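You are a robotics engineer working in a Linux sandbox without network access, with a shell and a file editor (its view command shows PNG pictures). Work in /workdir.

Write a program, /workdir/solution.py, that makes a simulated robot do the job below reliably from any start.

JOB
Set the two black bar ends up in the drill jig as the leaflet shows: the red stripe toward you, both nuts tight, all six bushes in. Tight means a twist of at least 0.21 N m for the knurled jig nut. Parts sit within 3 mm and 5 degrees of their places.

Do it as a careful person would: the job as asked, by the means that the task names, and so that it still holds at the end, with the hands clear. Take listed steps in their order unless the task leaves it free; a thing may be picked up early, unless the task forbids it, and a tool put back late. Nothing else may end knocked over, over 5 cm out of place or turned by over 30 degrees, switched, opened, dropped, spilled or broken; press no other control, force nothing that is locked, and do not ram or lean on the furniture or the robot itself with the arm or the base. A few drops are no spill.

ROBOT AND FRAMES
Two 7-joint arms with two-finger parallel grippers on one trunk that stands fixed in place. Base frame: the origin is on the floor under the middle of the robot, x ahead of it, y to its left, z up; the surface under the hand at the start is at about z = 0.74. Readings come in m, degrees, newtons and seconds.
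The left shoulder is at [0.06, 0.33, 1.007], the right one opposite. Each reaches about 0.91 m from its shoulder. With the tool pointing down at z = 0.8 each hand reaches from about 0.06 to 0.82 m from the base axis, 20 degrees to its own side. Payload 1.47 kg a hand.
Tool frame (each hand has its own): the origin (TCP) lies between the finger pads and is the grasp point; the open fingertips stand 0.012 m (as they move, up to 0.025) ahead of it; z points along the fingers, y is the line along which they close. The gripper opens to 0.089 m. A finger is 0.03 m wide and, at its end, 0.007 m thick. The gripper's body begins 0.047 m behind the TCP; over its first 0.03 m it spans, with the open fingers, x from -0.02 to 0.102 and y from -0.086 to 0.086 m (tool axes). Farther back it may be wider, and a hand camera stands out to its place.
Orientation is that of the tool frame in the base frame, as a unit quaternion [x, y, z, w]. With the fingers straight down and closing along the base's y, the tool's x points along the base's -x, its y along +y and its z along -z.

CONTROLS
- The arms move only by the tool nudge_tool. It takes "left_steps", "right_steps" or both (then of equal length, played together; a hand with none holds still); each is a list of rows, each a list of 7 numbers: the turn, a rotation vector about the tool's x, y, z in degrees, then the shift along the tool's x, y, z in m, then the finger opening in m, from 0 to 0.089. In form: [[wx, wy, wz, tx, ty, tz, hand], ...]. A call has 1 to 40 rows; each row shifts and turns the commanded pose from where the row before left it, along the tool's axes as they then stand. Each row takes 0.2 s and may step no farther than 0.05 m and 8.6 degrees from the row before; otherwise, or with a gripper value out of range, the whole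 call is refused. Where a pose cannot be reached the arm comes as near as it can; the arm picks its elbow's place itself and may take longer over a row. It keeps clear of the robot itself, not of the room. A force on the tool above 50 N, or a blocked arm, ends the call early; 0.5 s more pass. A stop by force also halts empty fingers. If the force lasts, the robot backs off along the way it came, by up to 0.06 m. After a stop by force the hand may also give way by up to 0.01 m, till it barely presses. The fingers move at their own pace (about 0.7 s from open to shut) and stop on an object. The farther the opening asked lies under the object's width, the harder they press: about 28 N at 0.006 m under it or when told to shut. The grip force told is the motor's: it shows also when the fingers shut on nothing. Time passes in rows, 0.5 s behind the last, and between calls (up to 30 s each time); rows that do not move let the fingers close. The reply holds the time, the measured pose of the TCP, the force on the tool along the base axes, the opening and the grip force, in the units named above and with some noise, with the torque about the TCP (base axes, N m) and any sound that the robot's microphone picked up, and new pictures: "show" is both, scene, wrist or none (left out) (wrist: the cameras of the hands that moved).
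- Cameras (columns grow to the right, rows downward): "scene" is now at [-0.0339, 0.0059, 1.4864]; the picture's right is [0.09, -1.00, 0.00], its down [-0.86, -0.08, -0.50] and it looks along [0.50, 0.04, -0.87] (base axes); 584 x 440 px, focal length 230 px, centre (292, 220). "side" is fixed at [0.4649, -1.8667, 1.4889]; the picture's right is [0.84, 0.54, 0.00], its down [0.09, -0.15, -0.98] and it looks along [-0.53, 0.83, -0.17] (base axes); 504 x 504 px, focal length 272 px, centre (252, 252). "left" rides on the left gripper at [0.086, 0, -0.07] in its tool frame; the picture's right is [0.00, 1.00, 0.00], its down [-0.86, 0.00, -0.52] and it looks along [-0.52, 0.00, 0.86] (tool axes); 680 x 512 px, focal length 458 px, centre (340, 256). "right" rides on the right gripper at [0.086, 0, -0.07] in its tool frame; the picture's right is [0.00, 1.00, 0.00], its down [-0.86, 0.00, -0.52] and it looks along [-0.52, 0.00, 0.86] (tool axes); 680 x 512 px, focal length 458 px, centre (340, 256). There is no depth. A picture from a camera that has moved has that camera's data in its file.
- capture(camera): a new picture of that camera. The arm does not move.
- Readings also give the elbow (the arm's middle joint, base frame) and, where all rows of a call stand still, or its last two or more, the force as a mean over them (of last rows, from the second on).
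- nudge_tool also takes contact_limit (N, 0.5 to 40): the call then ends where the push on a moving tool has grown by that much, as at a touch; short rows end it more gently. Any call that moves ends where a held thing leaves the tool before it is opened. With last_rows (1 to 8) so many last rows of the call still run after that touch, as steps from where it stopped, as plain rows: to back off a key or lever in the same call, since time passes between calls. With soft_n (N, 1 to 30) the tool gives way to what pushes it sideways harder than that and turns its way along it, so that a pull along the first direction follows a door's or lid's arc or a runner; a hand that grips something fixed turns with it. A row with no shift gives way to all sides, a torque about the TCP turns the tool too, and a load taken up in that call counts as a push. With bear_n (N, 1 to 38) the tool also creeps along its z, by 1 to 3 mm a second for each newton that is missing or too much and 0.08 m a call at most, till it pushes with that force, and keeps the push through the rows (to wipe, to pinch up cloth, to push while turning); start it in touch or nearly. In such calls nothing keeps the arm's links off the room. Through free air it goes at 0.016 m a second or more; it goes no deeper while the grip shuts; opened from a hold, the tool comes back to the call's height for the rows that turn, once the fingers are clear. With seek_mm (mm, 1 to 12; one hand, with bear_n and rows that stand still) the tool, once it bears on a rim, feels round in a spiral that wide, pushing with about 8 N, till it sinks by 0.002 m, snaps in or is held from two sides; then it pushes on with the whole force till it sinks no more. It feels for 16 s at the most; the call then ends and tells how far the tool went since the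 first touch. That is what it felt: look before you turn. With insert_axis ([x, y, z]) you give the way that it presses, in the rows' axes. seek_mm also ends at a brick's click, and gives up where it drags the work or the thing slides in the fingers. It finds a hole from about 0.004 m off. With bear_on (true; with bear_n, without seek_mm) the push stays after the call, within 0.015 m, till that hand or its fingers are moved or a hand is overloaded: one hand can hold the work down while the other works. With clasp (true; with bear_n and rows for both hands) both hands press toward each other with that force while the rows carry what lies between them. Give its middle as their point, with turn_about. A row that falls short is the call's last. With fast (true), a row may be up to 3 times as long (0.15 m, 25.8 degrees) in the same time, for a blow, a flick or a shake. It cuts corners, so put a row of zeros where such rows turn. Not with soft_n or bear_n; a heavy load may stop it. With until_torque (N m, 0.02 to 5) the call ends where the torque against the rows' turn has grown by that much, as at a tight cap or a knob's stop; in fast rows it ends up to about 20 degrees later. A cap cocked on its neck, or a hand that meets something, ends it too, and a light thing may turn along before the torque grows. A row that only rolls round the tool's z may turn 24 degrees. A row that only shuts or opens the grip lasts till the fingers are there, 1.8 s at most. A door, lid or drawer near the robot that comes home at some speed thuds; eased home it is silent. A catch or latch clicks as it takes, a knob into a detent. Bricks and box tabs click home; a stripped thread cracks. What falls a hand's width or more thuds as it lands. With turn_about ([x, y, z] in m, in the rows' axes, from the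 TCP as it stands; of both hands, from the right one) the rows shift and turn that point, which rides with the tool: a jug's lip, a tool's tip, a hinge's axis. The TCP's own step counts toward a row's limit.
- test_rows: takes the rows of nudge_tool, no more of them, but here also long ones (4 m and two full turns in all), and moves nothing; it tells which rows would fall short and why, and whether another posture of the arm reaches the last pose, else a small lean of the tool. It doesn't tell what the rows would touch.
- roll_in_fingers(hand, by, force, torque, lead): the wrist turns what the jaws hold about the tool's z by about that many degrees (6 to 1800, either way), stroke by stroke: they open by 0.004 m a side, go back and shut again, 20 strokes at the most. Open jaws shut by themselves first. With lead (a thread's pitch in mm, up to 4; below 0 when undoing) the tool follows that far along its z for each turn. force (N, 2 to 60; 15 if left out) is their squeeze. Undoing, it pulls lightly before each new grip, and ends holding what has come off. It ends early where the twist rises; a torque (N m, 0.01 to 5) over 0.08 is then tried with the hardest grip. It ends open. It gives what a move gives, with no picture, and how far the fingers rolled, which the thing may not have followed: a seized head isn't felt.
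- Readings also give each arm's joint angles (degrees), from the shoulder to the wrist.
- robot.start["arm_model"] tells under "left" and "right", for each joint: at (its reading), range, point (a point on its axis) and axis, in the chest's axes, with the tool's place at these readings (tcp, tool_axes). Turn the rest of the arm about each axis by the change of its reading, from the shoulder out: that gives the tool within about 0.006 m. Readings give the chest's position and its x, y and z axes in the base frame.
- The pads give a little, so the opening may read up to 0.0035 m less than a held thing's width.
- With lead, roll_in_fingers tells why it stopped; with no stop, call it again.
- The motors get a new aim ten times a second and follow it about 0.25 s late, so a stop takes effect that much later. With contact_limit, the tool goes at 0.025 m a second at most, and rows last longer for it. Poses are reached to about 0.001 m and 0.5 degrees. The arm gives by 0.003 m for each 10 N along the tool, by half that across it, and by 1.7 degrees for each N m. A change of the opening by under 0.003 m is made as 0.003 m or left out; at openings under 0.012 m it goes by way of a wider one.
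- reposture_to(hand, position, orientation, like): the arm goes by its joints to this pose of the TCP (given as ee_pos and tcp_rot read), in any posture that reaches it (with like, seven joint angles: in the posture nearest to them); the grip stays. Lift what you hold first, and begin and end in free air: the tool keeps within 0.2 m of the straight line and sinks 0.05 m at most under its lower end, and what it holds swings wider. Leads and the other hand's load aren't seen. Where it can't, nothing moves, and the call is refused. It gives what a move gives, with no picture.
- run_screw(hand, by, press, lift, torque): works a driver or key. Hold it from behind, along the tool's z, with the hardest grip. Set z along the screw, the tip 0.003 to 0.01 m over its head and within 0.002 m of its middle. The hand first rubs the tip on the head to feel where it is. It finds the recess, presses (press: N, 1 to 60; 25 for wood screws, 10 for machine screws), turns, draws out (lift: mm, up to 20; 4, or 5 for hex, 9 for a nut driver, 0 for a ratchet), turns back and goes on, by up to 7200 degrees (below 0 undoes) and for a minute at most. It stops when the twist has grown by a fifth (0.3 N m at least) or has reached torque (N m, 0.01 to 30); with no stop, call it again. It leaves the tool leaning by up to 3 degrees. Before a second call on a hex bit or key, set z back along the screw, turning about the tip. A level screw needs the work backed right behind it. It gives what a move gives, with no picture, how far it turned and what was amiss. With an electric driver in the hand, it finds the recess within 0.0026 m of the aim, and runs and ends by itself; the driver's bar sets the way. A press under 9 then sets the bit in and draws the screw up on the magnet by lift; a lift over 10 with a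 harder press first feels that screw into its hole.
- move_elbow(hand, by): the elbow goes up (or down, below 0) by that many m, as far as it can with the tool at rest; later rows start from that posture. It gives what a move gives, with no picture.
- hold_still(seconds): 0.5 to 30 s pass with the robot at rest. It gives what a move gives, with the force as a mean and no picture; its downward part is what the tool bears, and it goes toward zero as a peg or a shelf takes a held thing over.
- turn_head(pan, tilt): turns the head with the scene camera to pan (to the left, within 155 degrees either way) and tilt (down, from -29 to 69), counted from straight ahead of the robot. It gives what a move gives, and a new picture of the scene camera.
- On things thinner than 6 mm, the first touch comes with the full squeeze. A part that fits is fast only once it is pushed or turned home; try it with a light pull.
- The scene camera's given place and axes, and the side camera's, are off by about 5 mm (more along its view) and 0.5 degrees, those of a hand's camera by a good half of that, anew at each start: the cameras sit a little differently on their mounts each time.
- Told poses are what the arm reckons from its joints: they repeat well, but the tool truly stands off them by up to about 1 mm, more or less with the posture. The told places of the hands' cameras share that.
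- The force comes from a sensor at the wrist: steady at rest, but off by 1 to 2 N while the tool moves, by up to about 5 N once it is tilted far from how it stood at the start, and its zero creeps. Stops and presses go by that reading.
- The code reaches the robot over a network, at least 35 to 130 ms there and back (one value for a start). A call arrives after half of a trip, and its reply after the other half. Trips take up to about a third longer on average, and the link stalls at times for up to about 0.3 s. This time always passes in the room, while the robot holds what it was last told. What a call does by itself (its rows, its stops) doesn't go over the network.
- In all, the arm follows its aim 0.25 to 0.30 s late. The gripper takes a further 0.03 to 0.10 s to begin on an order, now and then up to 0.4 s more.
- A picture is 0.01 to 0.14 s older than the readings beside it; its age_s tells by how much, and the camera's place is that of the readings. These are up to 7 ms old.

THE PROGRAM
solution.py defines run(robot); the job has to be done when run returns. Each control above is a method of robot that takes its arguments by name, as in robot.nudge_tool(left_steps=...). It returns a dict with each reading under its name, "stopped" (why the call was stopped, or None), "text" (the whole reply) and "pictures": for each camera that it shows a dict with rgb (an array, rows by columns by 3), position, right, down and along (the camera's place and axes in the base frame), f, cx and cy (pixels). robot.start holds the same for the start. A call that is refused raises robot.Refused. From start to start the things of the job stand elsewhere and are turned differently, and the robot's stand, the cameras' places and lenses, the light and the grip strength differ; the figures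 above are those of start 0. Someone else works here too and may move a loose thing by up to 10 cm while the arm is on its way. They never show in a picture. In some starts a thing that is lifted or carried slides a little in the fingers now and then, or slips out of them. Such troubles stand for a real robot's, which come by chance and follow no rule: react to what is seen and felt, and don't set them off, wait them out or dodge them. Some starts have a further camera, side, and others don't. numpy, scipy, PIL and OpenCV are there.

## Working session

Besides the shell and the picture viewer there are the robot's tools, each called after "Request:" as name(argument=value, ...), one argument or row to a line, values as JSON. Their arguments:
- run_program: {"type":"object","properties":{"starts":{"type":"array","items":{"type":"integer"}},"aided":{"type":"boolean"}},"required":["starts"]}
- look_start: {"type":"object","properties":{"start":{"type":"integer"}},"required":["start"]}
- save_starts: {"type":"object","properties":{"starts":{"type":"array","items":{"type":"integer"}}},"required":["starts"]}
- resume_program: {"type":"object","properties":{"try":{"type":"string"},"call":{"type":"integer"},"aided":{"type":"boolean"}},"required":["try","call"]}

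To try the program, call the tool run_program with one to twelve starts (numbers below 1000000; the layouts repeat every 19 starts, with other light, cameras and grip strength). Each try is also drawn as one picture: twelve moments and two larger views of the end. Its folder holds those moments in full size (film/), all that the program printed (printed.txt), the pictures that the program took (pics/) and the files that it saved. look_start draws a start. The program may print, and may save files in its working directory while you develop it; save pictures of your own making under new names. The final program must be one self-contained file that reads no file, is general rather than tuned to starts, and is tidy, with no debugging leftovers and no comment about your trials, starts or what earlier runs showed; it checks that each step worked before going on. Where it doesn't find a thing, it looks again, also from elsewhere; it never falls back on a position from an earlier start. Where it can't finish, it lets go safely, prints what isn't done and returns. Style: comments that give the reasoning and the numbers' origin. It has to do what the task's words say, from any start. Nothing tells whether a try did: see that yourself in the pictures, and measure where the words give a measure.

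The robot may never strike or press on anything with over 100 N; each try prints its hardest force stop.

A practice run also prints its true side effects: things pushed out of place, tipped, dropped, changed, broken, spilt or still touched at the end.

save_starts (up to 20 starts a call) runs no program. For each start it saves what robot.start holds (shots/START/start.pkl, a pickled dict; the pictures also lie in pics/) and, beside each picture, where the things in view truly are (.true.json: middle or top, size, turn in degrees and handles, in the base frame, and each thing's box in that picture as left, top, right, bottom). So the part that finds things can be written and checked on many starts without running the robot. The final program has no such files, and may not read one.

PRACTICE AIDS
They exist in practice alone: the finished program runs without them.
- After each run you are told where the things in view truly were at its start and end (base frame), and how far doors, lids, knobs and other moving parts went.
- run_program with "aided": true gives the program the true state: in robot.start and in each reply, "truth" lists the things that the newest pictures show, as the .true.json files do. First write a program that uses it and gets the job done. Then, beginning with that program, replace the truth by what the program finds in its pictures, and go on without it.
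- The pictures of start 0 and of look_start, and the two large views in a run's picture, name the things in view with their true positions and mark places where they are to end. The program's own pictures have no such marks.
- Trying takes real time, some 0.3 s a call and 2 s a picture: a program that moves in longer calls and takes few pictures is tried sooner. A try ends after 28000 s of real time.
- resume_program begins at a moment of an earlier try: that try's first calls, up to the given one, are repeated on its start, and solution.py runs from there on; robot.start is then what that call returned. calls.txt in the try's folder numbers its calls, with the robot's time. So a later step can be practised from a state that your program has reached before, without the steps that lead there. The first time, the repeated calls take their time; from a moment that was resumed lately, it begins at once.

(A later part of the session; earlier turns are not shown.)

```bash
cd /workdir && cat src/p6_parts.py
```

```text
# ----------------------------------------------------------------- the parts

@dataclass
class Grip:
    """A way to hold a part."""
    width: float            # between the pads
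    tool: np.ndarray        # the tool, in the part's frame
    pinch: np.ndarray       # the middle of the contact, in the tool's frame
    cost: float

    @property
    def wide(self):
        """The opening on the way there and back: 3.5 mm to spare on either side."""
        return self.width + 7 * MM

    @property
    def shut(self):
        """The opening that gives the full squeeze."""
        return self.width - 7 * MM

    def fits(self, opening):
        """Whether the part is between the pads, which give by up to 3.5 mm."""
        return -4.5 * MM < opening - self.width < 1.5 * MM

    def suits(self, frame):
        """Whether, on a part so placed, the hand is off the bench and closes within 45 degrees of level."""
        tool = frame @ self.tool
        return abs(tool[2, 1]) < 0.72 and lowest(hand_shape(self.wide), tool) > BENCH + 0.3 * MM


def way_out(tool):
    """The steepest way that keeps a part in the middle between open fingers, as the shift for each m of rise."""
    up = UP - tool[:3, 1] * tool[2, 1]
    return up / up[2]


ASIDE = 5               # the cost of a grip that serves only to set a part down elsewhere
ROUND = 15              # a round part is tried from every 15 degrees


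def pinch(width, z, yaw=0, x=0, y=0, pitch=0, roll=0, lean=0, off=0, depth=5, cost=0):
    """A grip on a point of a part, which lies depth behind the fingertips and off from their middle (mm).

    yaw, pitch and roll turn the line along which the fingers close; lean turns the hand about that line.
    """
    contact = pose(off * MM, 0, tip_length(width * MM) - depth * MM)
    line = pose(x * MM, y * MM, z * MM, yaw, pitch, roll)
    return Grip(width * MM, line @ tool_pose(0, 0, 0, lean=lean) @ inverse(contact), contact, cost)


def leant(width, z, offs=(2, 5, 8, 11), **line):
    """Taken with the hand leant one way and set down with it leant the other, a part is turned over.

    The nearer to a corner of the pads it is held, the farther the hand can lean over the bench.
    """
    return [pinch(width, z, lean=lean, off=side * off, depth=4, cost=ASIDE + off / 4, **line)
            for lean in range(5, 360, 10) for off in offs for side in (1, -1)]


def end_to_end(length):
    """This takes a round part that has rolled up against something."""
    return [pinch(length, length / 2, roll=90, off=off, depth=3, cost=ASIDE + 2) for off in (0, 11, -11)]


@dataclass(eq=False)
class Kind:
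    name: str
    shape: Shape
    colour: str
    repeats: int                # it is the same after every so many degrees about its z
    grips: list
    depth: float                # mm from where it enters its seat to where it is let go,
    stop: float = 0.0           # and from there to where it is home
    rests: tuple = ((0, 0),)    # pitch and roll when it stands as it should, and when it has fallen over
    tumbles: list = ()          # the grips for when it has

    @cached_property
    def turns(self):
        return [pose(yaw=yaw) for yaw in range(0, 360, self.repeats)]

    @cached_property
    def fallen_grips(self):
        """Those of the tumbles in which the hand touches the part with its pads alone."""
        return [grip for grip in self.tumbles
                if hand_shape(grip.width + 2 * MM).gap(apply(inverse(grip.tool), self.shape.skin)) > 0]

    def stances(self, rest, z, step):
        """Its poses in one of its ways to rest at the height z, with the yaw in steps."""
        tilt = pose(pitch=rest[0], roll=rest[1])
        span = self.repeats if upright(tilt) else 360
        return [pose(z=z - lowest(self.shape, tilt), yaw=yaw) @ tilt for yaw in range(0, span, step)]


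def bush(name, radius, bore, colour):
    """A bush looks round, but its pin goes into the plate only within 15 degrees of every quarter turn.

    The pads hold it 8 mm off their middle, which keeps them clear of its neighbour.
    """
    return Kind(name, bush_shape(radius, bore), colour, 90,
                [pinch(2 * radius, 18, yaw, off=-8) for yaw in range(0, 90, 15)], 11,
                rests=((0, 0), (90, 0), (180, 0)), tumbles=leant(2 * radius, 18) + end_to_end(22))


# On its side a spigot rests on its collar and its post's end.
SPIGOT = Kind("spigot", spigot_shape(), "metal", ROUND, [pinch(22, 35)], 16,
              rests=((0, 0), (101.3, 0), (180, 0)), tumbles=leant(22, 40) + leant(30, 21, (2, 8)) + end_to_end(48))
# In its pocket a saddle can be held only by its ends: beside it stands a stud.
SADDLE = Kind("saddle", saddle_shape(), "metal", 180, [pinch(30, 16, 90), pinch(44, 21, cost=ASIDE)], 8,
              rests=((0, 0), (90, 0), (0, 90), (180, 0)), tumbles=leant(44, 17) + leant(44, 11) + leant(30, 10, yaw=90))
# Held by the ring, a bar end is put on the spigot most exactly.  From its side it is rolled up by its bent end.
BAR = Kind("bar end", bar_shape(), "black", 360,
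           [grip for yaw in (0, 180) for grip in (pinch(32.6, 11, yaw), pinch(22, 10, yaw, x=60, cost=ASIDE))], 22,
           rests=((1.3, 0), (0, 90), (0, -90)),
           tumbles=[pinch(22, 30, x=119, pitch=-40.5, roll=roll + turn, lean=lean, cost=ASIDE)
                    for roll in (-70, -60, -50, 50, 60, 70) for turn in (0, 180) for lean in range(0, 360, 15)])
SLEEVE = Kind("sleeve", ring_shape(0, 35, 10, 5), "red", ROUND, [pinch(20, 27)], STUD_TOP,
              rests=((0, 0), (90, 0)), tumbles=leant(20, 25) + end_to_end(35))
PLATE = Kind("bridge plate", plate_shape(), "metal", 360,
             [pinch(56, 8, yaw, y=y, cost=abs(y) / 10) for y in range(-30, 31, 10) for yaw in (90, -90)], STUD_TOP - 35)
# A washer is so thin that the fingertips reach 4 mm past it where they can; it then slides down the last
# of its stud by itself.  Where it lies flat, they go down till they touch what it lies on.
FLUSH = pinch(23, 6.5, cost=4)
WASHER = Kind("washer", ring_shape(0, 5, 11.5, 5), "metal", ROUND, [pinch(23, 1), FLUSH], STUD_TOP - 54, stop=7,
              rests=((0, 0), (90, 0)), tumbles=leant(23, 2.5))
# A nut slides down its stud to where the thread begins.
NUT = Kind("nut", nut_shape(), "black", ROUND, [pinch(29.5, 11)], STUD_TOP - 60, stop=8,
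           rests=((0, 0), (90, 0), (180, 0)), tumbles=leant(29.5, 13) + leant(29.5, 9) + end_to_end(17))
BUSHES = SMALL, MIDDLE, LARGE = (bush("small bush", 6, 2.7, "metal"), bush("middle bush", 7, 3.7, "black"),
                                 bush("large bush", 8, 4.7, "brass"))

# What stands in the parts block: how far from its middle, either way, and how high over its top (mm).
IN_BLOCK = {SPIGOT: (150, -15), WASHER: (205, 9), SMALL: (100, -10), MIDDLE: (60, -10), LARGE: (20, -10)}


@dataclass(eq=False)
class Step:
    """Putting a part in its seat (in the jig's frame, or for a bush in the plate's), or tightening it there."""
    kind: Kind
    seat: np.ndarray
    tighten: bool = False

    def __str__(self):
        side = {-1: "right ", 0: "", 1: "left "}[np.sign(self.seat[1, 3])]
        return f"{'tighten' if self.tighten else 'put in'} the {side}{self.kind.name}"


def pair(kind, x, y, z, yaw=0):
    return [Step(kind, pose(x * MM, side * y * MM, z * MM, yaw)) for side in (1, -1)]


# In the leaflet's order (mm).  The first nut is gone over again, in case the second one has eased it.
# The small bushes lie farthest from the stripe; all fit 45 degrees off the way they stand in the block.
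NUTS = pair(NUT, POCKET_X, STUD_Y, 52)
STEPS = [*pair(SPIGOT, HOLE_X, LANE_Y, -16), *pair(SADDLE, POCKET_X, LANE_Y, -8), *pair(BAR, HOLE_X, LANE_Y, 10.3),
         *pair(SLEEVE, POCKET_X, STUD_Y, 0), Step(PLATE, pose(POCKET_X * MM, 0, 35 * MM)),
         *pair(WASHER, POCKET_X, STUD_Y, 47), *NUTS, *[Step(NUT, NUTS[i].seat, tighten=True) for i in (0, 1, 0)],
         *pair(SMALL, 18, LANE_Y, 1, 45), *pair(MIDDLE, 0, LANE_Y, 1, 45), *pair(LARGE, -18, LANE_Y, 1, 45)]


class Part(Thing):
    def __init__(self, kind, frame, base=None, askew=0):
        super().__init__(kind.shape, frame, base)
        self.kind = kind
        self.askew = askew          # by how many degrees it may be tilted otherwise than is thought

    def __str__(self):
        return self.kind.name

    def fit(self, views, across, yaw, known, **options):
        """Fits it where it rests, from so many mm and degrees off; gives the share of its edges met."""
        slack = (across, across, 0.5 + self.askew / 3, self.askew, self.askew, yaw)
        return fit(self, views, slack, known, pivot=pose(*self.frame[:3, 3]), **options)


def likeness(part, share, views, known):
    """The share of edges met times the agreement in colour.

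    It is 0.4 to 1 for a true part, and 0.25 at most for what only resembles one.
    """
    return share * agreement(part, part.kind.colour, views, known)


def matches(kind, views, known, grounds, rests):
    """What might be a kind of part among the things not known yet, each with its likeness; the best first.

    grounds are heights, each with an area of the map.
    """
    found = []
    for (z, area), rest in product(grounds, rests):
        for frame in search(kind.shape, kind.colour, kind.stances(rest, z, 4), views, known, area)[:4]:
            part = Part(kind, frame)
            if kind is PLATE:           # only the stripe tells its front from its back
                part.frame = max((frame, frame @ pose(yaw=180)),
                                 key=lambda turned: agreement(Thing(STRIPE, turned), "red", views, []))
            found.append((likeness(part, part.fit(views, 3, 4, known), views, known), part))
    return sorted(found, key=lambda match: -match[0])


def puzzle_out(kind, starts, views, known):
    """The likeness and the part in its best pose, if it may lean on things at any angle.

    It is fitted freely from each start, and then from ever smaller shifts and turns of the best poses so far.
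    """
    middle, size = pose(*kind.shape.skin.mean(0)), np.ptp(kind.shape.corners, axis=0).max()
    random = np.random.default_rng(0)

    def match(frame):
        part = Part(kind, frame, askew=1)
        share = fit(part, views, (4, 4, 4, 12, 12, 12), known, pivot=frame @ middle, reach=12)
        return likeness(part, share, views, known), part

    found = [match(frame) for frame in starts]
    for spread in np.linspace(1, 0.2, 80):
        found.sort(key=lambda match: -match[0])
        jolt = twist(spread * random.normal(size=6) * np.repeat([5 * MM, 25 * MM / size], 3))
        found.append(match(found[random.integers(min(4, len(found)))][1].frame @ middle @ jolt @ inverse(middle)))
    score, part = max(found, key=lambda match: match[0])
    if kind in (SLEEVE, WASHER) and part.frame[2, 2] < 0:       # their ends are alike
        part.frame = part.frame @ pose(z=kind.shape.corners[:, 2].max(), pitch=180)
    part.frame = shifted(part.frame, UP * max(BENCH - lowest(part.shape, part.frame), 0))
    return score, part


def colour_met(part, frames, views):
    """For each of some poses of a part, how much of its colour the pictures show at its top."""
    core = part.shape.skin[part.shape.skin[:, 2] > part.shape.corners[:, 2].max() - 8 * MM] * (0.8, 0.8, 1)
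    scores = np.zeros(len(frames))
    for view in views:
        pixels = view.project(np.array([apply(frame, core) for frame in frames]))[0].astype(np.float32)
        mask = view.mask(part.kind.colour).astype(np.float32)
        scores += cv2.remap(mask, pixels[..., 0], pixels[..., 1], cv2.INTER_LINEAR).mean(1)
    return scores


def strays(views, known, area):
    """Points in whatever else stands on the bench (nothing there is over 75 mm tall)."""
    plain = [view.mask("bench") & ~view.mask("beech") for view in views]
    other = [grow(grow(view.clear & ~bench & ~view.covered(known, 4), -3), 3) for view, bench in zip(views, plain)]
    points, standing = [], area
    for z in BENCH + np.arange(2, 76, 4) * MM:
        standing = standing & np.any([view.on_map(mask, z) > 0.5 for view, mask in zip(views, other)], axis=0)
        standing &= np.all([view.on_map(grow(grow(mask, -4), 4), z) < 0.5 for view, mask in zip(views, plain)], axis=0)
        points.append(MAP[standing] + UP * z)
    return np.vstack(points)
```

```bash
cd /workdir && cat src/p7_bench.py
```

```text
# --------------------------------------------------------- knowing the bench

CARRY = 0.91            # the TCP's height on the way: the longest part then clears the studs by 20 mm


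class Bench:
    """The two hands, and all that they have found on the bench."""

    def __init__(self, robot):
        readings = dict(robot.start)
        self.left, self.right = self.hands = [Hand(robot, name, readings) for name in HANDS]
        self.start_views = [hand.view(robot.start) for hand in self.hands]
        self.room = Room(self.start_views)
        for hand, other in zip(self.hands, self.hands[::-1]):
            hand.room, hand.other = self.room, other
        self.hand = self.left           # the one at work; the other is parked
        self.jig = self.block = None
        self.jig_by = {}                # where each arm reckons the jig to be
        self.todo = list(STEPS)
        self.parts = []                 # those that are still to go in
        self.seated = []
        self.strays = np.zeros((0, 3))
        self.vacant = None              # the area in which nothing else stood at first

    @property
    def known(self):
        return [thing for thing in (self.jig, self.block, *self.parts, *self.seated) if thing]

    @property
    def plate(self):
        """The bridge plate, once it is on the jig."""
        return next((part for part in self.seated if part.kind is PLATE), None)

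    def survey(self, attempt, fallen):
        """Looks over the bench and finds what is on it.  fallen is a kind of part that may lie anyhow."""
        self.change_to(self.left)
        views = self.overview(attempt)
        if self.left not in self.jig_by:
            self.room.survey(views + self.start_views)
            stances = [pose(z=JIG_TOP, yaw=yaw) for yaw in range(-20, 21, 2)]
            self.jig = Thing(JIG, self.locate("jig", JIG, "green", stances, views, []))
            self.calibrate()
        self.room.blank_leaflets(views)
        self.parts = [part for part in self.parts if part.base not in (None, self.block)]
        # Colours alone can't tell a part in its place in the block from one that has fallen across it.
        self.find_block(views, fallen if attempt % 2 == 0 else None)
        for kind in (PLATE, BAR, SLEEVE, SADDLE, NUT, *IN_BLOCK):
            for _ in range(self.missing(kind) * (kind is not fallen)):
                found = matches(kind, views, self.known, [(BENCH, self.room.area)], kind.rests[:1])
                self.parts += [part for score, part in found[:1] if score > 0.3]
        if self.vacant is not None:     # what is still missing has fallen, or has been knocked over
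            for kind in dict.fromkeys(step.kind for step in self.todo):
                self.find_fallen(kind, views)
        self.strays = strays(views, self.known, self.room.area)
        if self.vacant is None:
            taken = cKDTree(self.strays[:, :2]).query(MAP[..., :2], distance_upper_bound=3 * MM)[0] < 1
            self.vacant = self.room.area & ~grow(grow(taken, 6), -6)

    def overview(self, attempt):
        """Four pictures from 0.4 m up, two looking left and two right, show the whole work.

        What they have missed may show from farther ahead or farther back.
        """
        self.left.set_fingers(OPEN)
        spots = ((self.room.wall - 0.2, 90), (0.08, 90), (-0.05, -90), (0.2, -90))
        rows = (0.47, *((), (), (0.6,), (0.33,))[attempt % 4])
        return self.views_from([tool_pose(x, y, 1.08, yaw, lean=10) for x in rows for y, yaw in spots])

    def views_from(self, tools):
        """Pictures from those of some poses that the hand can get to."""
        views = []
        for tool in tools:
            with suppress(OutOfReach):
                self.hand.travel(tool)
                views.append(self.hand.look())
        return views

    def locate(self, name, shape, colour, stances, views, known):
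        frames = search(shape, colour, stances, views, known, self.room.area)
        if not frames:
            raise Trouble(f"the {name} isn't to be seen")
        return frames[0]

    def change_to(self, hand):
        if hand.other.at_work:
            hand.other.park()
        self.hand = hand
        if hand in self.jig_by:
            self.jig.frame = self.jig_by[hand]
        elif self.jig_by:
            self.calibrate()

    def calibrate(self):
        """Learns how a camera sits on its hand, from four pictures of the jig with only the wrist turned."""
        hand = self.hand
        away = self.jig.frame[:2, 3] - hand.arm.shoulder[:2]
        spot = hand.arm.shoulder[:2] + unit(away) * min(np.linalg.norm(away), 0.64)
        yaw = np.degrees(np.arctan2(away[1], away[0]))      # there the wrist would be at its stop
        views = self.views_from([tool_pose(*spot, 0.94, yaw + turn) for turn in (45, 135, 225, 315)])
        if len(views) < 3 or fit(self.jig, views, (10, 10, 0, 0, 0, 2), self.known, reach=14, calibrate=True) < 0.5:
            raise Trouble(f"the {hand.name} camera doesn't show the jig as it should be")
        self.jig_by[hand] = self.jig.frame

    def find_block(self, views, but):
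        """Finds the parts block, and what stands in it but for one kind of part."""
        stances = [pose(z=BLOCK_TOP, yaw=yaw) for yaw in range(-20, 21)]
        block = self.block = Thing(BLOCK, self.locate("parts block", BLOCK, "beech", stances, views, [self.jig]))
        parts = [Part(kind, block.frame @ pose(0, side * y * MM, z * MM), block)
                 for kind, (y, z) in IN_BLOCK.items() for side in (1, -1)]
        fit(block, views, (3, 0, 0.5, 0, 0, 2), self.known + parts, reach=10)
        # The washers hide its ends, so the colours of what stands in it tell its place lengthwise.
        shifts = np.arange(-40, 41)
        frames = [block.frame @ pose(y=y * MM) for y in shifts]
        scores = np.array([colour_met(part, [frame @ part.place for frame in frames], views) for part in parts])
        best = np.argmax(scores.sum(0) - 0.01 * np.abs(shifts))
        block.frame = frames[best]
        for index in np.argsort(-scores[:, best]):
            # A full place scores 0.7 or more, an empty one 0.
            if scores[index, best] > 0.35 and self.missing(parts[index].kind) and parts[index].kind is not but:
                self.parts.append(parts[index])

    def find_fallen(self, kind, views):
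        """Finds the missing parts of a kind, however they lie: roughly in the overview, then from close by."""
        if self.missing(kind) == 0:
            return
        plates = [part for part in self.parts + self.seated if part.kind is PLATE]
        grounds = [(BENCH, self.vacant)]
        for thing, top in [(self.jig, 0), (self.block, 0)] + [(plate, 12 * MM) for plate in plates]:
            z = thing.frame[2, 3] + top
            grounds.append((z, thing.outside(MAP.reshape(-1, 3) + UP * z).reshape(MAP.shape[:2]) < 3 * MM))
        for view, plate in product(views, plates):
            view.look_past(plate)
        spots = []
        for _, rough in matches(kind, views, self.known, grounds, kind.rests):
            spot = rough.skin.mean(0) * (1, 1, 0)
            if len(spots) == 5 or self.missing(kind) == 0:
                break
            if not self.vacant[np.linalg.norm(MAP - spot, axis=2) < 2 * CELL].any() or any(
                    np.linalg.norm(spot - other) < 0.025 for other in spots):
                continue
            spots.append(spot)
            close = self.close_views(spot, 0.92 if kind in (BAR, PLATE) else 0.88) or views
            for view, plate in product(close, plates):
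                view.look_past(plate)
            near = [(z, area & (np.linalg.norm(MAP - spot, axis=2) < 0.1)) for z, area in grounds]
            starts = [part.frame for _, part in matches(kind, close, self.known, near, kind.rests)]
            score, part = puzzle_out(kind, [rough.frame, *starts], close, self.known)
            note("   puzzled", kind.name, round(score, 2), (part.skin.mean(0) / MM).round(), part.frame[2, :3].round(2))
            if score > 0.3:
                self.parts.append(part)

    def close_views(self, spot, height):
        """Pictures of a spot from several sides, by whichever hand gets there."""
        for hand in self.hands:
            self.change_to(hand)
            hand.set_fingers(OPEN)
            views = self.views_from([shifted(tool_pose(0, 0, height, yaw), spot) for yaw in (45, 135, 225, 315)])
            if len(views) > 1:
                self.room.blank_leaflets(views)
                return views
        return []

    def missing(self, kind):
        wanted = sum(step.kind is kind and not step.tighten for step in self.todo)
        return wanted - sum(part.kind is kind for part in self.parts)

    # Choosing how to take hold

    def obstacles(self, part, around, reach=0.26):
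        """Points on everything but a part, as far round a place as the hand reaches."""
        points = np.vstack([self.strays] + [thing.skin for thing in self.known if thing is not part])
        return points[np.linalg.norm(points[:, :2] - around[:2, 3], axis=1) < reach]

    def best_turn(self, hand, part, frame, grip):
        """Of the like poses of a part at a place, the one in which a grip suits a hand best; and the cost."""
        points, shape = self.obstacles(part, frame), hand_shape(grip.wide)

        def gap(tool):                  # the least one on the way down
            back, gaps = inverse(tool), [0.02]
            for height in (0, 0.012, 0.025, 0.045, 0.07):
                if gaps[-1] > 0:
                    gaps.append(shape.gap(apply(back, points - way_out(tool) * height)))
            return min(gaps)

        frames = [frame @ turn for turn in part.kind.turns if grip.suits(frame @ turn)]
        gaps = np.array([gap(turned @ grip.tool) for turned in frames])
        frames, gaps = np.array(frames)[gaps > 0.5 * MM], gaps[gaps > 0.5 * MM]
        if len(frames) == 0:
            return np.inf, None
        tools = frames @ grip.tool
        angles, costs = hand.rate([*tools, *[at_height(tool, CARRY) for tool in tools]], grip.wide)
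        costs = costs.reshape(2, len(tools), -1).max(0) + 0.1 * np.abs(angles[:len(tools), :, 6] - hand.angles[6])
        costs = costs.min(1) + 6 * np.exp(-gaps / (3 * MM)) + 5 * np.abs(tools[:, 2, 1])
        return costs.min(), frames[costs.argmin()]

    def holds(self, part, source, target, aside=False):
        """The ways to take a part that may do for a target too, the best first: cost, hand, grip and like pose."""
        kind, holds = part.kind, []
        for grip in kind.grips if upright(source) and upright(target) else kind.fallen_grips:
            if (aside or grip.cost < ASIDE) and all(any(grip.suits(frame @ turn) for turn in kind.turns)
                                                    for frame in (source, target)):
                for hand in self.hands:
                    cost, frame = self.best_turn(hand, part, source, grip)
                    # A change of hands takes time, and the right one has farther to reach.
                    cost += grip.cost + 3 * (hand is not self.hand) + (hand is self.right)
                    if np.isfinite(cost):
                        holds.append((cost, hand, grip, frame))
        return sorted(holds, key=lambda hold: hold[0])

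    def choose(self, part, holds, target):
        """The hand, grip and like pose of the hold that is best with a target, or None."""
        best = (np.inf, None)
        for cost, hand, grip, frame in holds:
            if cost < best[0]:
                cost += self.best_turn(hand, part, target, grip)[0]
            if cost < best[0]:
                best = cost, (hand, grip, frame)
        return best[1]

    def plan(self, part, source, target, aside=False):
        return self.choose(part, self.holds(part, source, target, aside), target)

    def free_spots(self, part, rest):
        """Forty poses for a part on the bench: the roomiest, and of those the nearest to the jig, first."""
        ghosts = [apply(self.jig.frame @ step.seat, BAR.shape.skin) for step in STEPS if step.kind is BAR]
        taken = cKDTree(np.vstack([self.obstacles(part, self.jig.frame, 1), *ghosts,
                                   MAP[grow(self.room.area, 16) & ~grow(self.room.area, 15)]])[:, :2])
        cells = MAP[::10, ::10][self.room.area[::10, ::10]]
        spots = []
        for stance in part.kind.stances(rest, BENCH, 45):
            outline = apply(stance, part.shape.skin[::len(part.shape.skin) // 60])
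            room = taken.query((cells[:, None] + outline)[..., :2])[0].min(1)
            costs = 0.1 * np.linalg.norm(cells[:, :2] - self.jig.frame[:2, 3], axis=1) - np.minimum(room, 0.05)
            costs[room < 0.01] = np.inf
            while np.isfinite(costs.min()):
                cell = cells[costs.argmin()]
                spots.append((costs.min(), shifted(stance, cell)))
                costs[np.linalg.norm(cells - cell, axis=1) < 0.05] = np.inf
        return [frame for _, frame in sorted(spots, key=lambda spot: spot[0])[:40]]
```

```bash
cd /workdir && cat src/p8_job.py
```

```text
# ------------------------------------------------------------------- the job

# Where a part is tried in turn: mm toward the shoulder, mm to the side, and degrees about its axis.
TRIES = [(0, 0, 0), (0, 0, 0), (0.7, 0, 0), (0, 0.7, 0), (0, -0.7, 0), (-0.8, 0, 0), (1.2, 1, 0), (1.2, -1, 0)]
BUSH_TRIES = [(0, 0, turn) for turn in (0, 30, -30, 0, 15, -15)]
LEEWAY = 2.6 * MM       # a part that is home is seen up to 1.8 mm higher


class Job(Bench):
    def work(self):
        while self.todo:
            self.carry_out(self.todo[0])
            del self.todo[0]

    def carry_out(self, step):
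        """Does a step.  Whatever goes wrong, it frees the hand, looks over the bench and tries again."""
        fallen = None
        for attempt in range(7):
            try:
                if attempt:
                    self.free_hand()
                if attempt or self.vacant is None:
                    self.survey(attempt, fallen)
                if step.kind is BAR:
                    self.clear_the_way()
                return self.tighten(step) if step.tighten else self.bring(step)
            except Trouble as trouble:
                print(f"Trying to {step}: {trouble}.")
                if attempt or isinstance(trouble, Lost):
                    fallen = step.kind
        raise Trouble(f"there is no way to {step}")

    def bring(self, step):
        # One that is stuck in its seat comes first.  Of two loose ones, the one
        # that lies farther left goes to the left side, which is done first.
        base = self.plate if step.kind in BUSHES else self.jig
        part = max((part for part in self.parts if part.kind is step.kind),
                   key=lambda part: (part.base is base, part.frame[1, 3]), default=None)
        if part is None:
            raise Trouble("none is to be seen")
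        seat = shifted(step.seat, UP * part.kind.stop * MM)
        for _ in range(4):              # one that is upside down is laid on its side before it is stood up
            choice = self.plan(part, part.frame, base.frame @ seat)
            if choice:
                break
            self.move_aside(part, base.frame @ seat)
        else:
            raise Trouble(f"no hand can take the {part}")
        self.take(part, *choice)
        try:
            self.insert(base, seat)
        except Lost:                    # if it slipped out over its seat, it may have fallen into it
            if np.linalg.norm((part.frame - base.frame @ seat)[:2, 3]) > 5 * MM:
                raise
            part.pass_to(base)
            part.place = pose(*seat[:3, 3], yaw_of(part.place))
        self.withdraw(choice[1])
        self.confirm(part, (base.frame @ step.seat)[2, 3], part.kind.stop * MM)
        self.parts.remove(part)
        self.seated.append(part)

    def tighten(self, step):
        """Runs a nut down its thread (M8, 1.25 mm a turn) to 0.3 N m, which is well over the 0.21 asked for."""
        nut = min((part for part in self.seated if part.kind is NUT),
                  key=lambda part: distance(part.frame, self.jig.frame @ step.seat))
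        choice = self.plan(nut, nut.frame, nut.frame)
        if choice is None:
            raise Trouble("no hand can reach it")
        self.reach_for(nut, *choice)
        hand, stopped = self.hand, None
        for _ in range(6):              # a call lasts a minute, or about three turns; it takes six
            stopped = hand.call("roll_in_fingers", hand=hand.name, by=1800, force=20, torque=0.3, lead=1.25)["stopped"]
            hand.aim = hand.tool
            if stopped:
                break
        self.withdraw(choice[1])
        self.confirm(nut, (self.jig.frame @ step.seat)[2, 3], 0)
        if "rose to the torque" not in (stopped or ""):
            raise Trouble(f"it doesn't take the torque ({stopped})")

    def confirm(self, part, z, allowed):
        """Sees that a part is at most so much above its home at the height z; else notes where it is."""
        home = at_height(part.frame, z)
        starts = [shifted(home, UP * up * MM) for up in range(0, 13, 3)]
        for _ in range(2):              # from close by, and then from higher up
            share = refit(part, starts, [self.hand.look()], (0.6, 0.6, 1.5, 1.5, 1.5, 1), self.known, reach=8)
            self.rise()
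            if share > 0.5:
                break
        note("   seen", round(share, 2), ((inverse(home) @ part.frame)[:3, 3] / MM).round(2), turn_between(home, part.frame).round(1))
        if share <= 0.5:
            part.frame = home
            self.lose(part)
            raise Lost(f"the {part} isn't to be seen in its place")
        proud = part.frame[2, 3] - z
        if proud > allowed + LEEWAY:
            part.askew = 3
            raise Trouble(f"the {part} stands {proud / MM:.0f} mm too high")
        part.frame, part.askew = shifted(home, UP * proud * (proud > LEEWAY)), 0

    def lose(self, part):
        """The next survey is to look for a part anew."""
        if part in self.parts:
            part.pass_to(None)

    # Making room

    def clear_the_way(self):
        """Moves the parts out that the bar ends, which overhang the jig, would hem in."""
        ghosts = [Part(BAR, self.jig.frame @ step.seat) for step in STEPS if step.kind is BAR]
        points = cKDTree(np.vstack([ghost.skin[:, :2] for ghost in ghosts]))
        for part in [part for part in self.parts if part.base is None and part.kind is not BAR]:
            gap = points.query(part.skin[:, :2])[0].min()
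            if gap < 0.07:
                self.parts += ghosts
                hemmed_in = gap < 0.015 or not self.holds(part, part.frame, part.frame)
                del self.parts[-2:]
                if hemmed_in and self.holds(part, part.frame, part.frame, aside=True):
                    self.move_aside(part, at_height(self.jig.frame, OVER_ALL))

    def move_aside(self, part, target):
        """Stands a part up at a free place, from where it can be taken to its target.

        If that can't be done in one go, it is laid on its side where it can be stood up, or else just moved.
        """
        for rest in part.kind.rests:
            spots = self.free_spots(part, rest)
            holds = self.holds(part, part.frame, spots[0], aside=True) if spots else []
            for spot in spots:
                choice = self.choose(part, holds, spot)
                stood = pose(*spot[:2, 3], BENCH, yaw_of(spot @ inverse(pose(pitch=rest[0], roll=rest[1]))))
                if choice and (self.plan(part, spot, target) if upright(spot)
                               else rest[0] == 180 or self.plan(part, spot, stood, aside=True)):
                    self.take(part, *choice)
                    self.put_down(spot)
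                    return
        raise Trouble(f"no hand can take the {part}")

    # Taking

    def reach_for(self, part, hand, grip, frame):
        """Brings a hand's open fingers round a part, which is taken to be in the like pose frame."""
        part.frame = frame
        self.change_to(hand)
        tool = part.frame @ grip.tool
        hand.set_fingers(grip.wide)
        hand.travel(at_height(tool, CARRY), tool)
        # Look from 90 mm up, and again with the fingertips 8 mm over it.
        up = way_out(tool)
        over = part.skin[:, 2].max() + 8 * MM - lowest(finger_shape(grip.wide), tool)
        views = []
        for height, slack, reach in ((0.09, 4, 14), (over, 1, 6)):
            if hand.feel(shifted(part.frame @ grip.tool, up * height), 5 * MM, 6):
                raise Trouble(f"the fingers met something over the {part}")
            views.append(hand.look())
            part.fit(views, slack, slack, self.known, reach=reach)
            # Unless something hides it, it has to show in the newest picture: someone may have moved it.
            # The share of its edges met is over 0.4 if it is there, and about 0.1 if not.
            if (len(visible_edges(views[-1], part, self.known)[0]) > 30
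                    and fit(part, views[-1:], (0.3, 0.3, 0.3, 0, 0, 0), self.known, reach=2) < 0.3):
                self.lose(part)
                raise Trouble(f"the {part} isn't where it was")
        tool = part.frame @ grip.tool
        hand.move(shifted(tool, up * over))
        hand.feel(tool, 3 * MM, 6)
        if hand.tool[2, 3] > tool[2, 3] + 2 * MM:
            raise Trouble(f"the fingers met something beside the {part}")

    def take(self, part, hand, grip, frame):
        self.reach_for(part, hand, grip, frame)
        if grip is FLUSH:
            hand.feel(shifted(hand.aim, UP * -2.5 * MM), 1 * MM, 2)
        width = hand.set_fingers(grip.shut)
        if not grip.fits(width):
            raise Trouble(f"the fingers shut to {width / MM:.1f} mm on the {part}")
        hand.part, hand.grip = part, grip
        part.pass_to(hand)
        part.place = shifted(part.place, (0, -(part.place @ grip.tool)[1, 3], 0))    # the pads have centred it
        hand.move(shifted(hand.aim, UP * 18 * MM), 4 * MM)
        self.rise()

    def rise(self):
        if self.hand.aim[2, 3] < CARRY - MM:
            self.hand.move(at_height(self.hand.aim, CARRY))

    # Setting down

    def carry(self, frame, height):
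        """Brings the held part so many mm over a place.

        Gives the like pose that the hand holds it for, and whether it met something on its way down.
        """
        hand, part = self.hand, self.hand.part
        cost, frame = self.best_turn(hand, part, frame, hand.grip)
        if not np.isfinite(cost):
            raise OutOfReach(f"the hand can't bring the {part} there")
        tool = frame @ inverse(part.place)
        above = shifted(tool, UP * height * MM)
        if distance(hand.aim, above) > 5 * MM or np.linalg.norm(turn_between(hand.aim, above)) > 5:
            self.rise()
            hand.travel(at_height(tool, CARRY), tool)
        return frame, hand.feel(above, 5 * MM, 6)

    def see_hold(self, view):
        """A part may have slid down between the pads, or swung about the line between them; tells if it is found."""
        hand, part = self.hand, self.hand.part
        pads, before = hand.tool @ hand.grip.pinch, part.frame
        starts = [shifted(pads @ pose(pitch=pitch) @ inverse(pads) @ before, UP * -slid * MM)
                  for pitch in (0, 6, -6, 12, -12) for slid in (0, 3, 6, -3)]
        found = refit(part, starts, [view], (0.5, 0.3, 1.2, 0.5, 2, 0.7), self.known, pivot=pads, reach=8) > 0.45
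        if not found:
            part.frame = before
        return found

    def insert(self, base, seat):
        """Puts the held part into its seat; if it sticks, draws it out and tries anew."""
        hand, part = self.hand, self.hand.part
        height = part.kind.depth + 10
        for inward, aside, turn in BUSH_TRIES if part.kind in BUSHES else TRIES:
            with suppress(OutOfReach):
                frame, touched = self.carry(base.frame @ seat @ pose(yaw=turn), height)
                place, view = inverse(base.frame) @ frame, hand.look()
                if touched or not self.see_hold(view):
                    raise Trouble(f"the {part} isn't in the fingers as it was, or something is in its way")
                self.see_base(base, view)
                # A push makes the arm give way outward, so it starts 0.3 mm toward the shoulder.
                toward = unit((hand.arm.shoulder - frame[:3, 3]) * (1, 1, 0))
                shift = (0.3 + inward) * toward + aside * np.cross(UP, toward)
                tool = shifted(base.frame @ place @ inverse(part.place), shift * MM)
                if self.push_home(tool):
                    hand.let_go(base)
                    part.place = place
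                    return
                hand.move(shifted(hand.aim, UP * 8 * MM), 2 * MM)
                hand.move(shifted(tool, UP * height * MM), 4 * MM)
        raise Trouble(f"the {part} doesn't go in")

    def see_base(self, base, view):
        """The tool stands off its told pose by up to 1 mm, by posture: so the seat is found in this very one."""
        hand, above = self.hand, self.hand.aim
        if hand.part.kind is PLATE:     # it hides the jig, which has to be seen from beside it
            hand.move(shifted(above, base.frame[:3, :3] @ (-0.08, 0, 0.02)))
            view = hand.look()
        share = fit(base, [view], (1, 1, 0.5, 0, 0, 0.3), self.known)
        if hand.aim is not above:
            hand.move(above)
        if share < 0.45:
            raise Trouble(f"the place for the {hand.part} doesn't look as it should")

    def push_home(self, tool):
        """Lowers the held part from just over its seat; tells whether the tool got down to its pose."""
        hand, kind = self.hand, self.hand.part.kind
        force = 8 if kind is NUT else 12

        def short():
            return (hand.tool[2, 3] - tool[2, 3]) / MM

        hand.settle(shifted(tool, UP * (kind.depth + 2.5) * MM))
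        # Aimed 5 mm into the seat, the arm pushes with about 8 N if the part stays on the rim.
        hand.feel(shifted(tool, UP * (kind.depth - 5) * MM), 1.5 * MM, force)
        note("   mouth", round(short() - kind.depth, 2), hand.read("force"))
        if short() > kind.depth - 3 and kind not in BUSHES:
            # On a chamfer, giving way to the side (0.2 mm for each N) lets it slide in.
            tool = shifted(tool, np.clip(0.2 * hand.read("force") * (1, 1, 0), -1, 1) * MM)
            hand.feel(shifted(tool, UP * (kind.depth - 6) * MM), 1 * MM, force)
            note("   gave", round(short() - kind.depth, 2), hand.read("force"))
        if short() > kind.depth - 3:
            return False
        if short() < 7 or not hand.feel(shifted(tool, UP * 4 * MM), 3 * MM, force):
            hand.feel(shifted(tool, UP * -4 * MM), 1.5 * MM, force)
        note("   home", round(short(), 2), hand.read("force"))
        return short() < 2.5

    def put_down(self, spot):
        """Sets the held part down at a free spot on the bench."""
        hand, part, grip = self.hand, self.hand.part, self.hand.grip
        frame, touched = self.carry(spot, 20)
        if not touched:
            if self.see_hold(hand.look()):
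                hand.move(shifted(frame @ inverse(part.place), UP * 5 * MM), 4 * MM)
            hand.feel(at_height(hand.aim, (frame @ inverse(part.place))[2, 3] - 8 * MM), 1 * MM, 2.5)
        hand.let_go(None)
        part.frame, part.askew = frame, 0
        self.withdraw(grip)
        self.rise()

    def withdraw(self, grip):
        self.hand.set_fingers(grip.wide)
        self.hand.move(shifted(self.hand.aim, way_out(self.hand.aim) * 25 * MM), 5 * MM)

    def free_hand(self):
        """Sets down what the hand holds, and lifts the hand clear."""
        hand, part = self.hand, self.hand.part
        if part:
            self.rise()
            for rest in part.kind.rests:
                for spot in self.free_spots(part, rest):
                    if hand.part and np.isfinite(self.best_turn(hand, part, spot, hand.grip)[0]):
                        with suppress(OutOfReach):
                            self.put_down(spot)
        if hand.part:                   # with no free spot in reach, it goes on what lies below
            hand.feel(at_height(hand.aim, BENCH), 4 * MM, 4)
            hand.let_go(None)
        hand.set_fingers(max(hand.opening, hand.read("width") + 7 * MM))
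        self.rise()


def run(robot):
    job = Job(robot)
    try:
        job.work()
    except Trouble as trouble:
        print(f"Giving up, since {trouble}.  Not done: {'; '.join(map(str, job.todo))}.")
        with suppress(Trouble):
            job.free_hand()
    with suppress(Trouble):
        job.hand.park()
```

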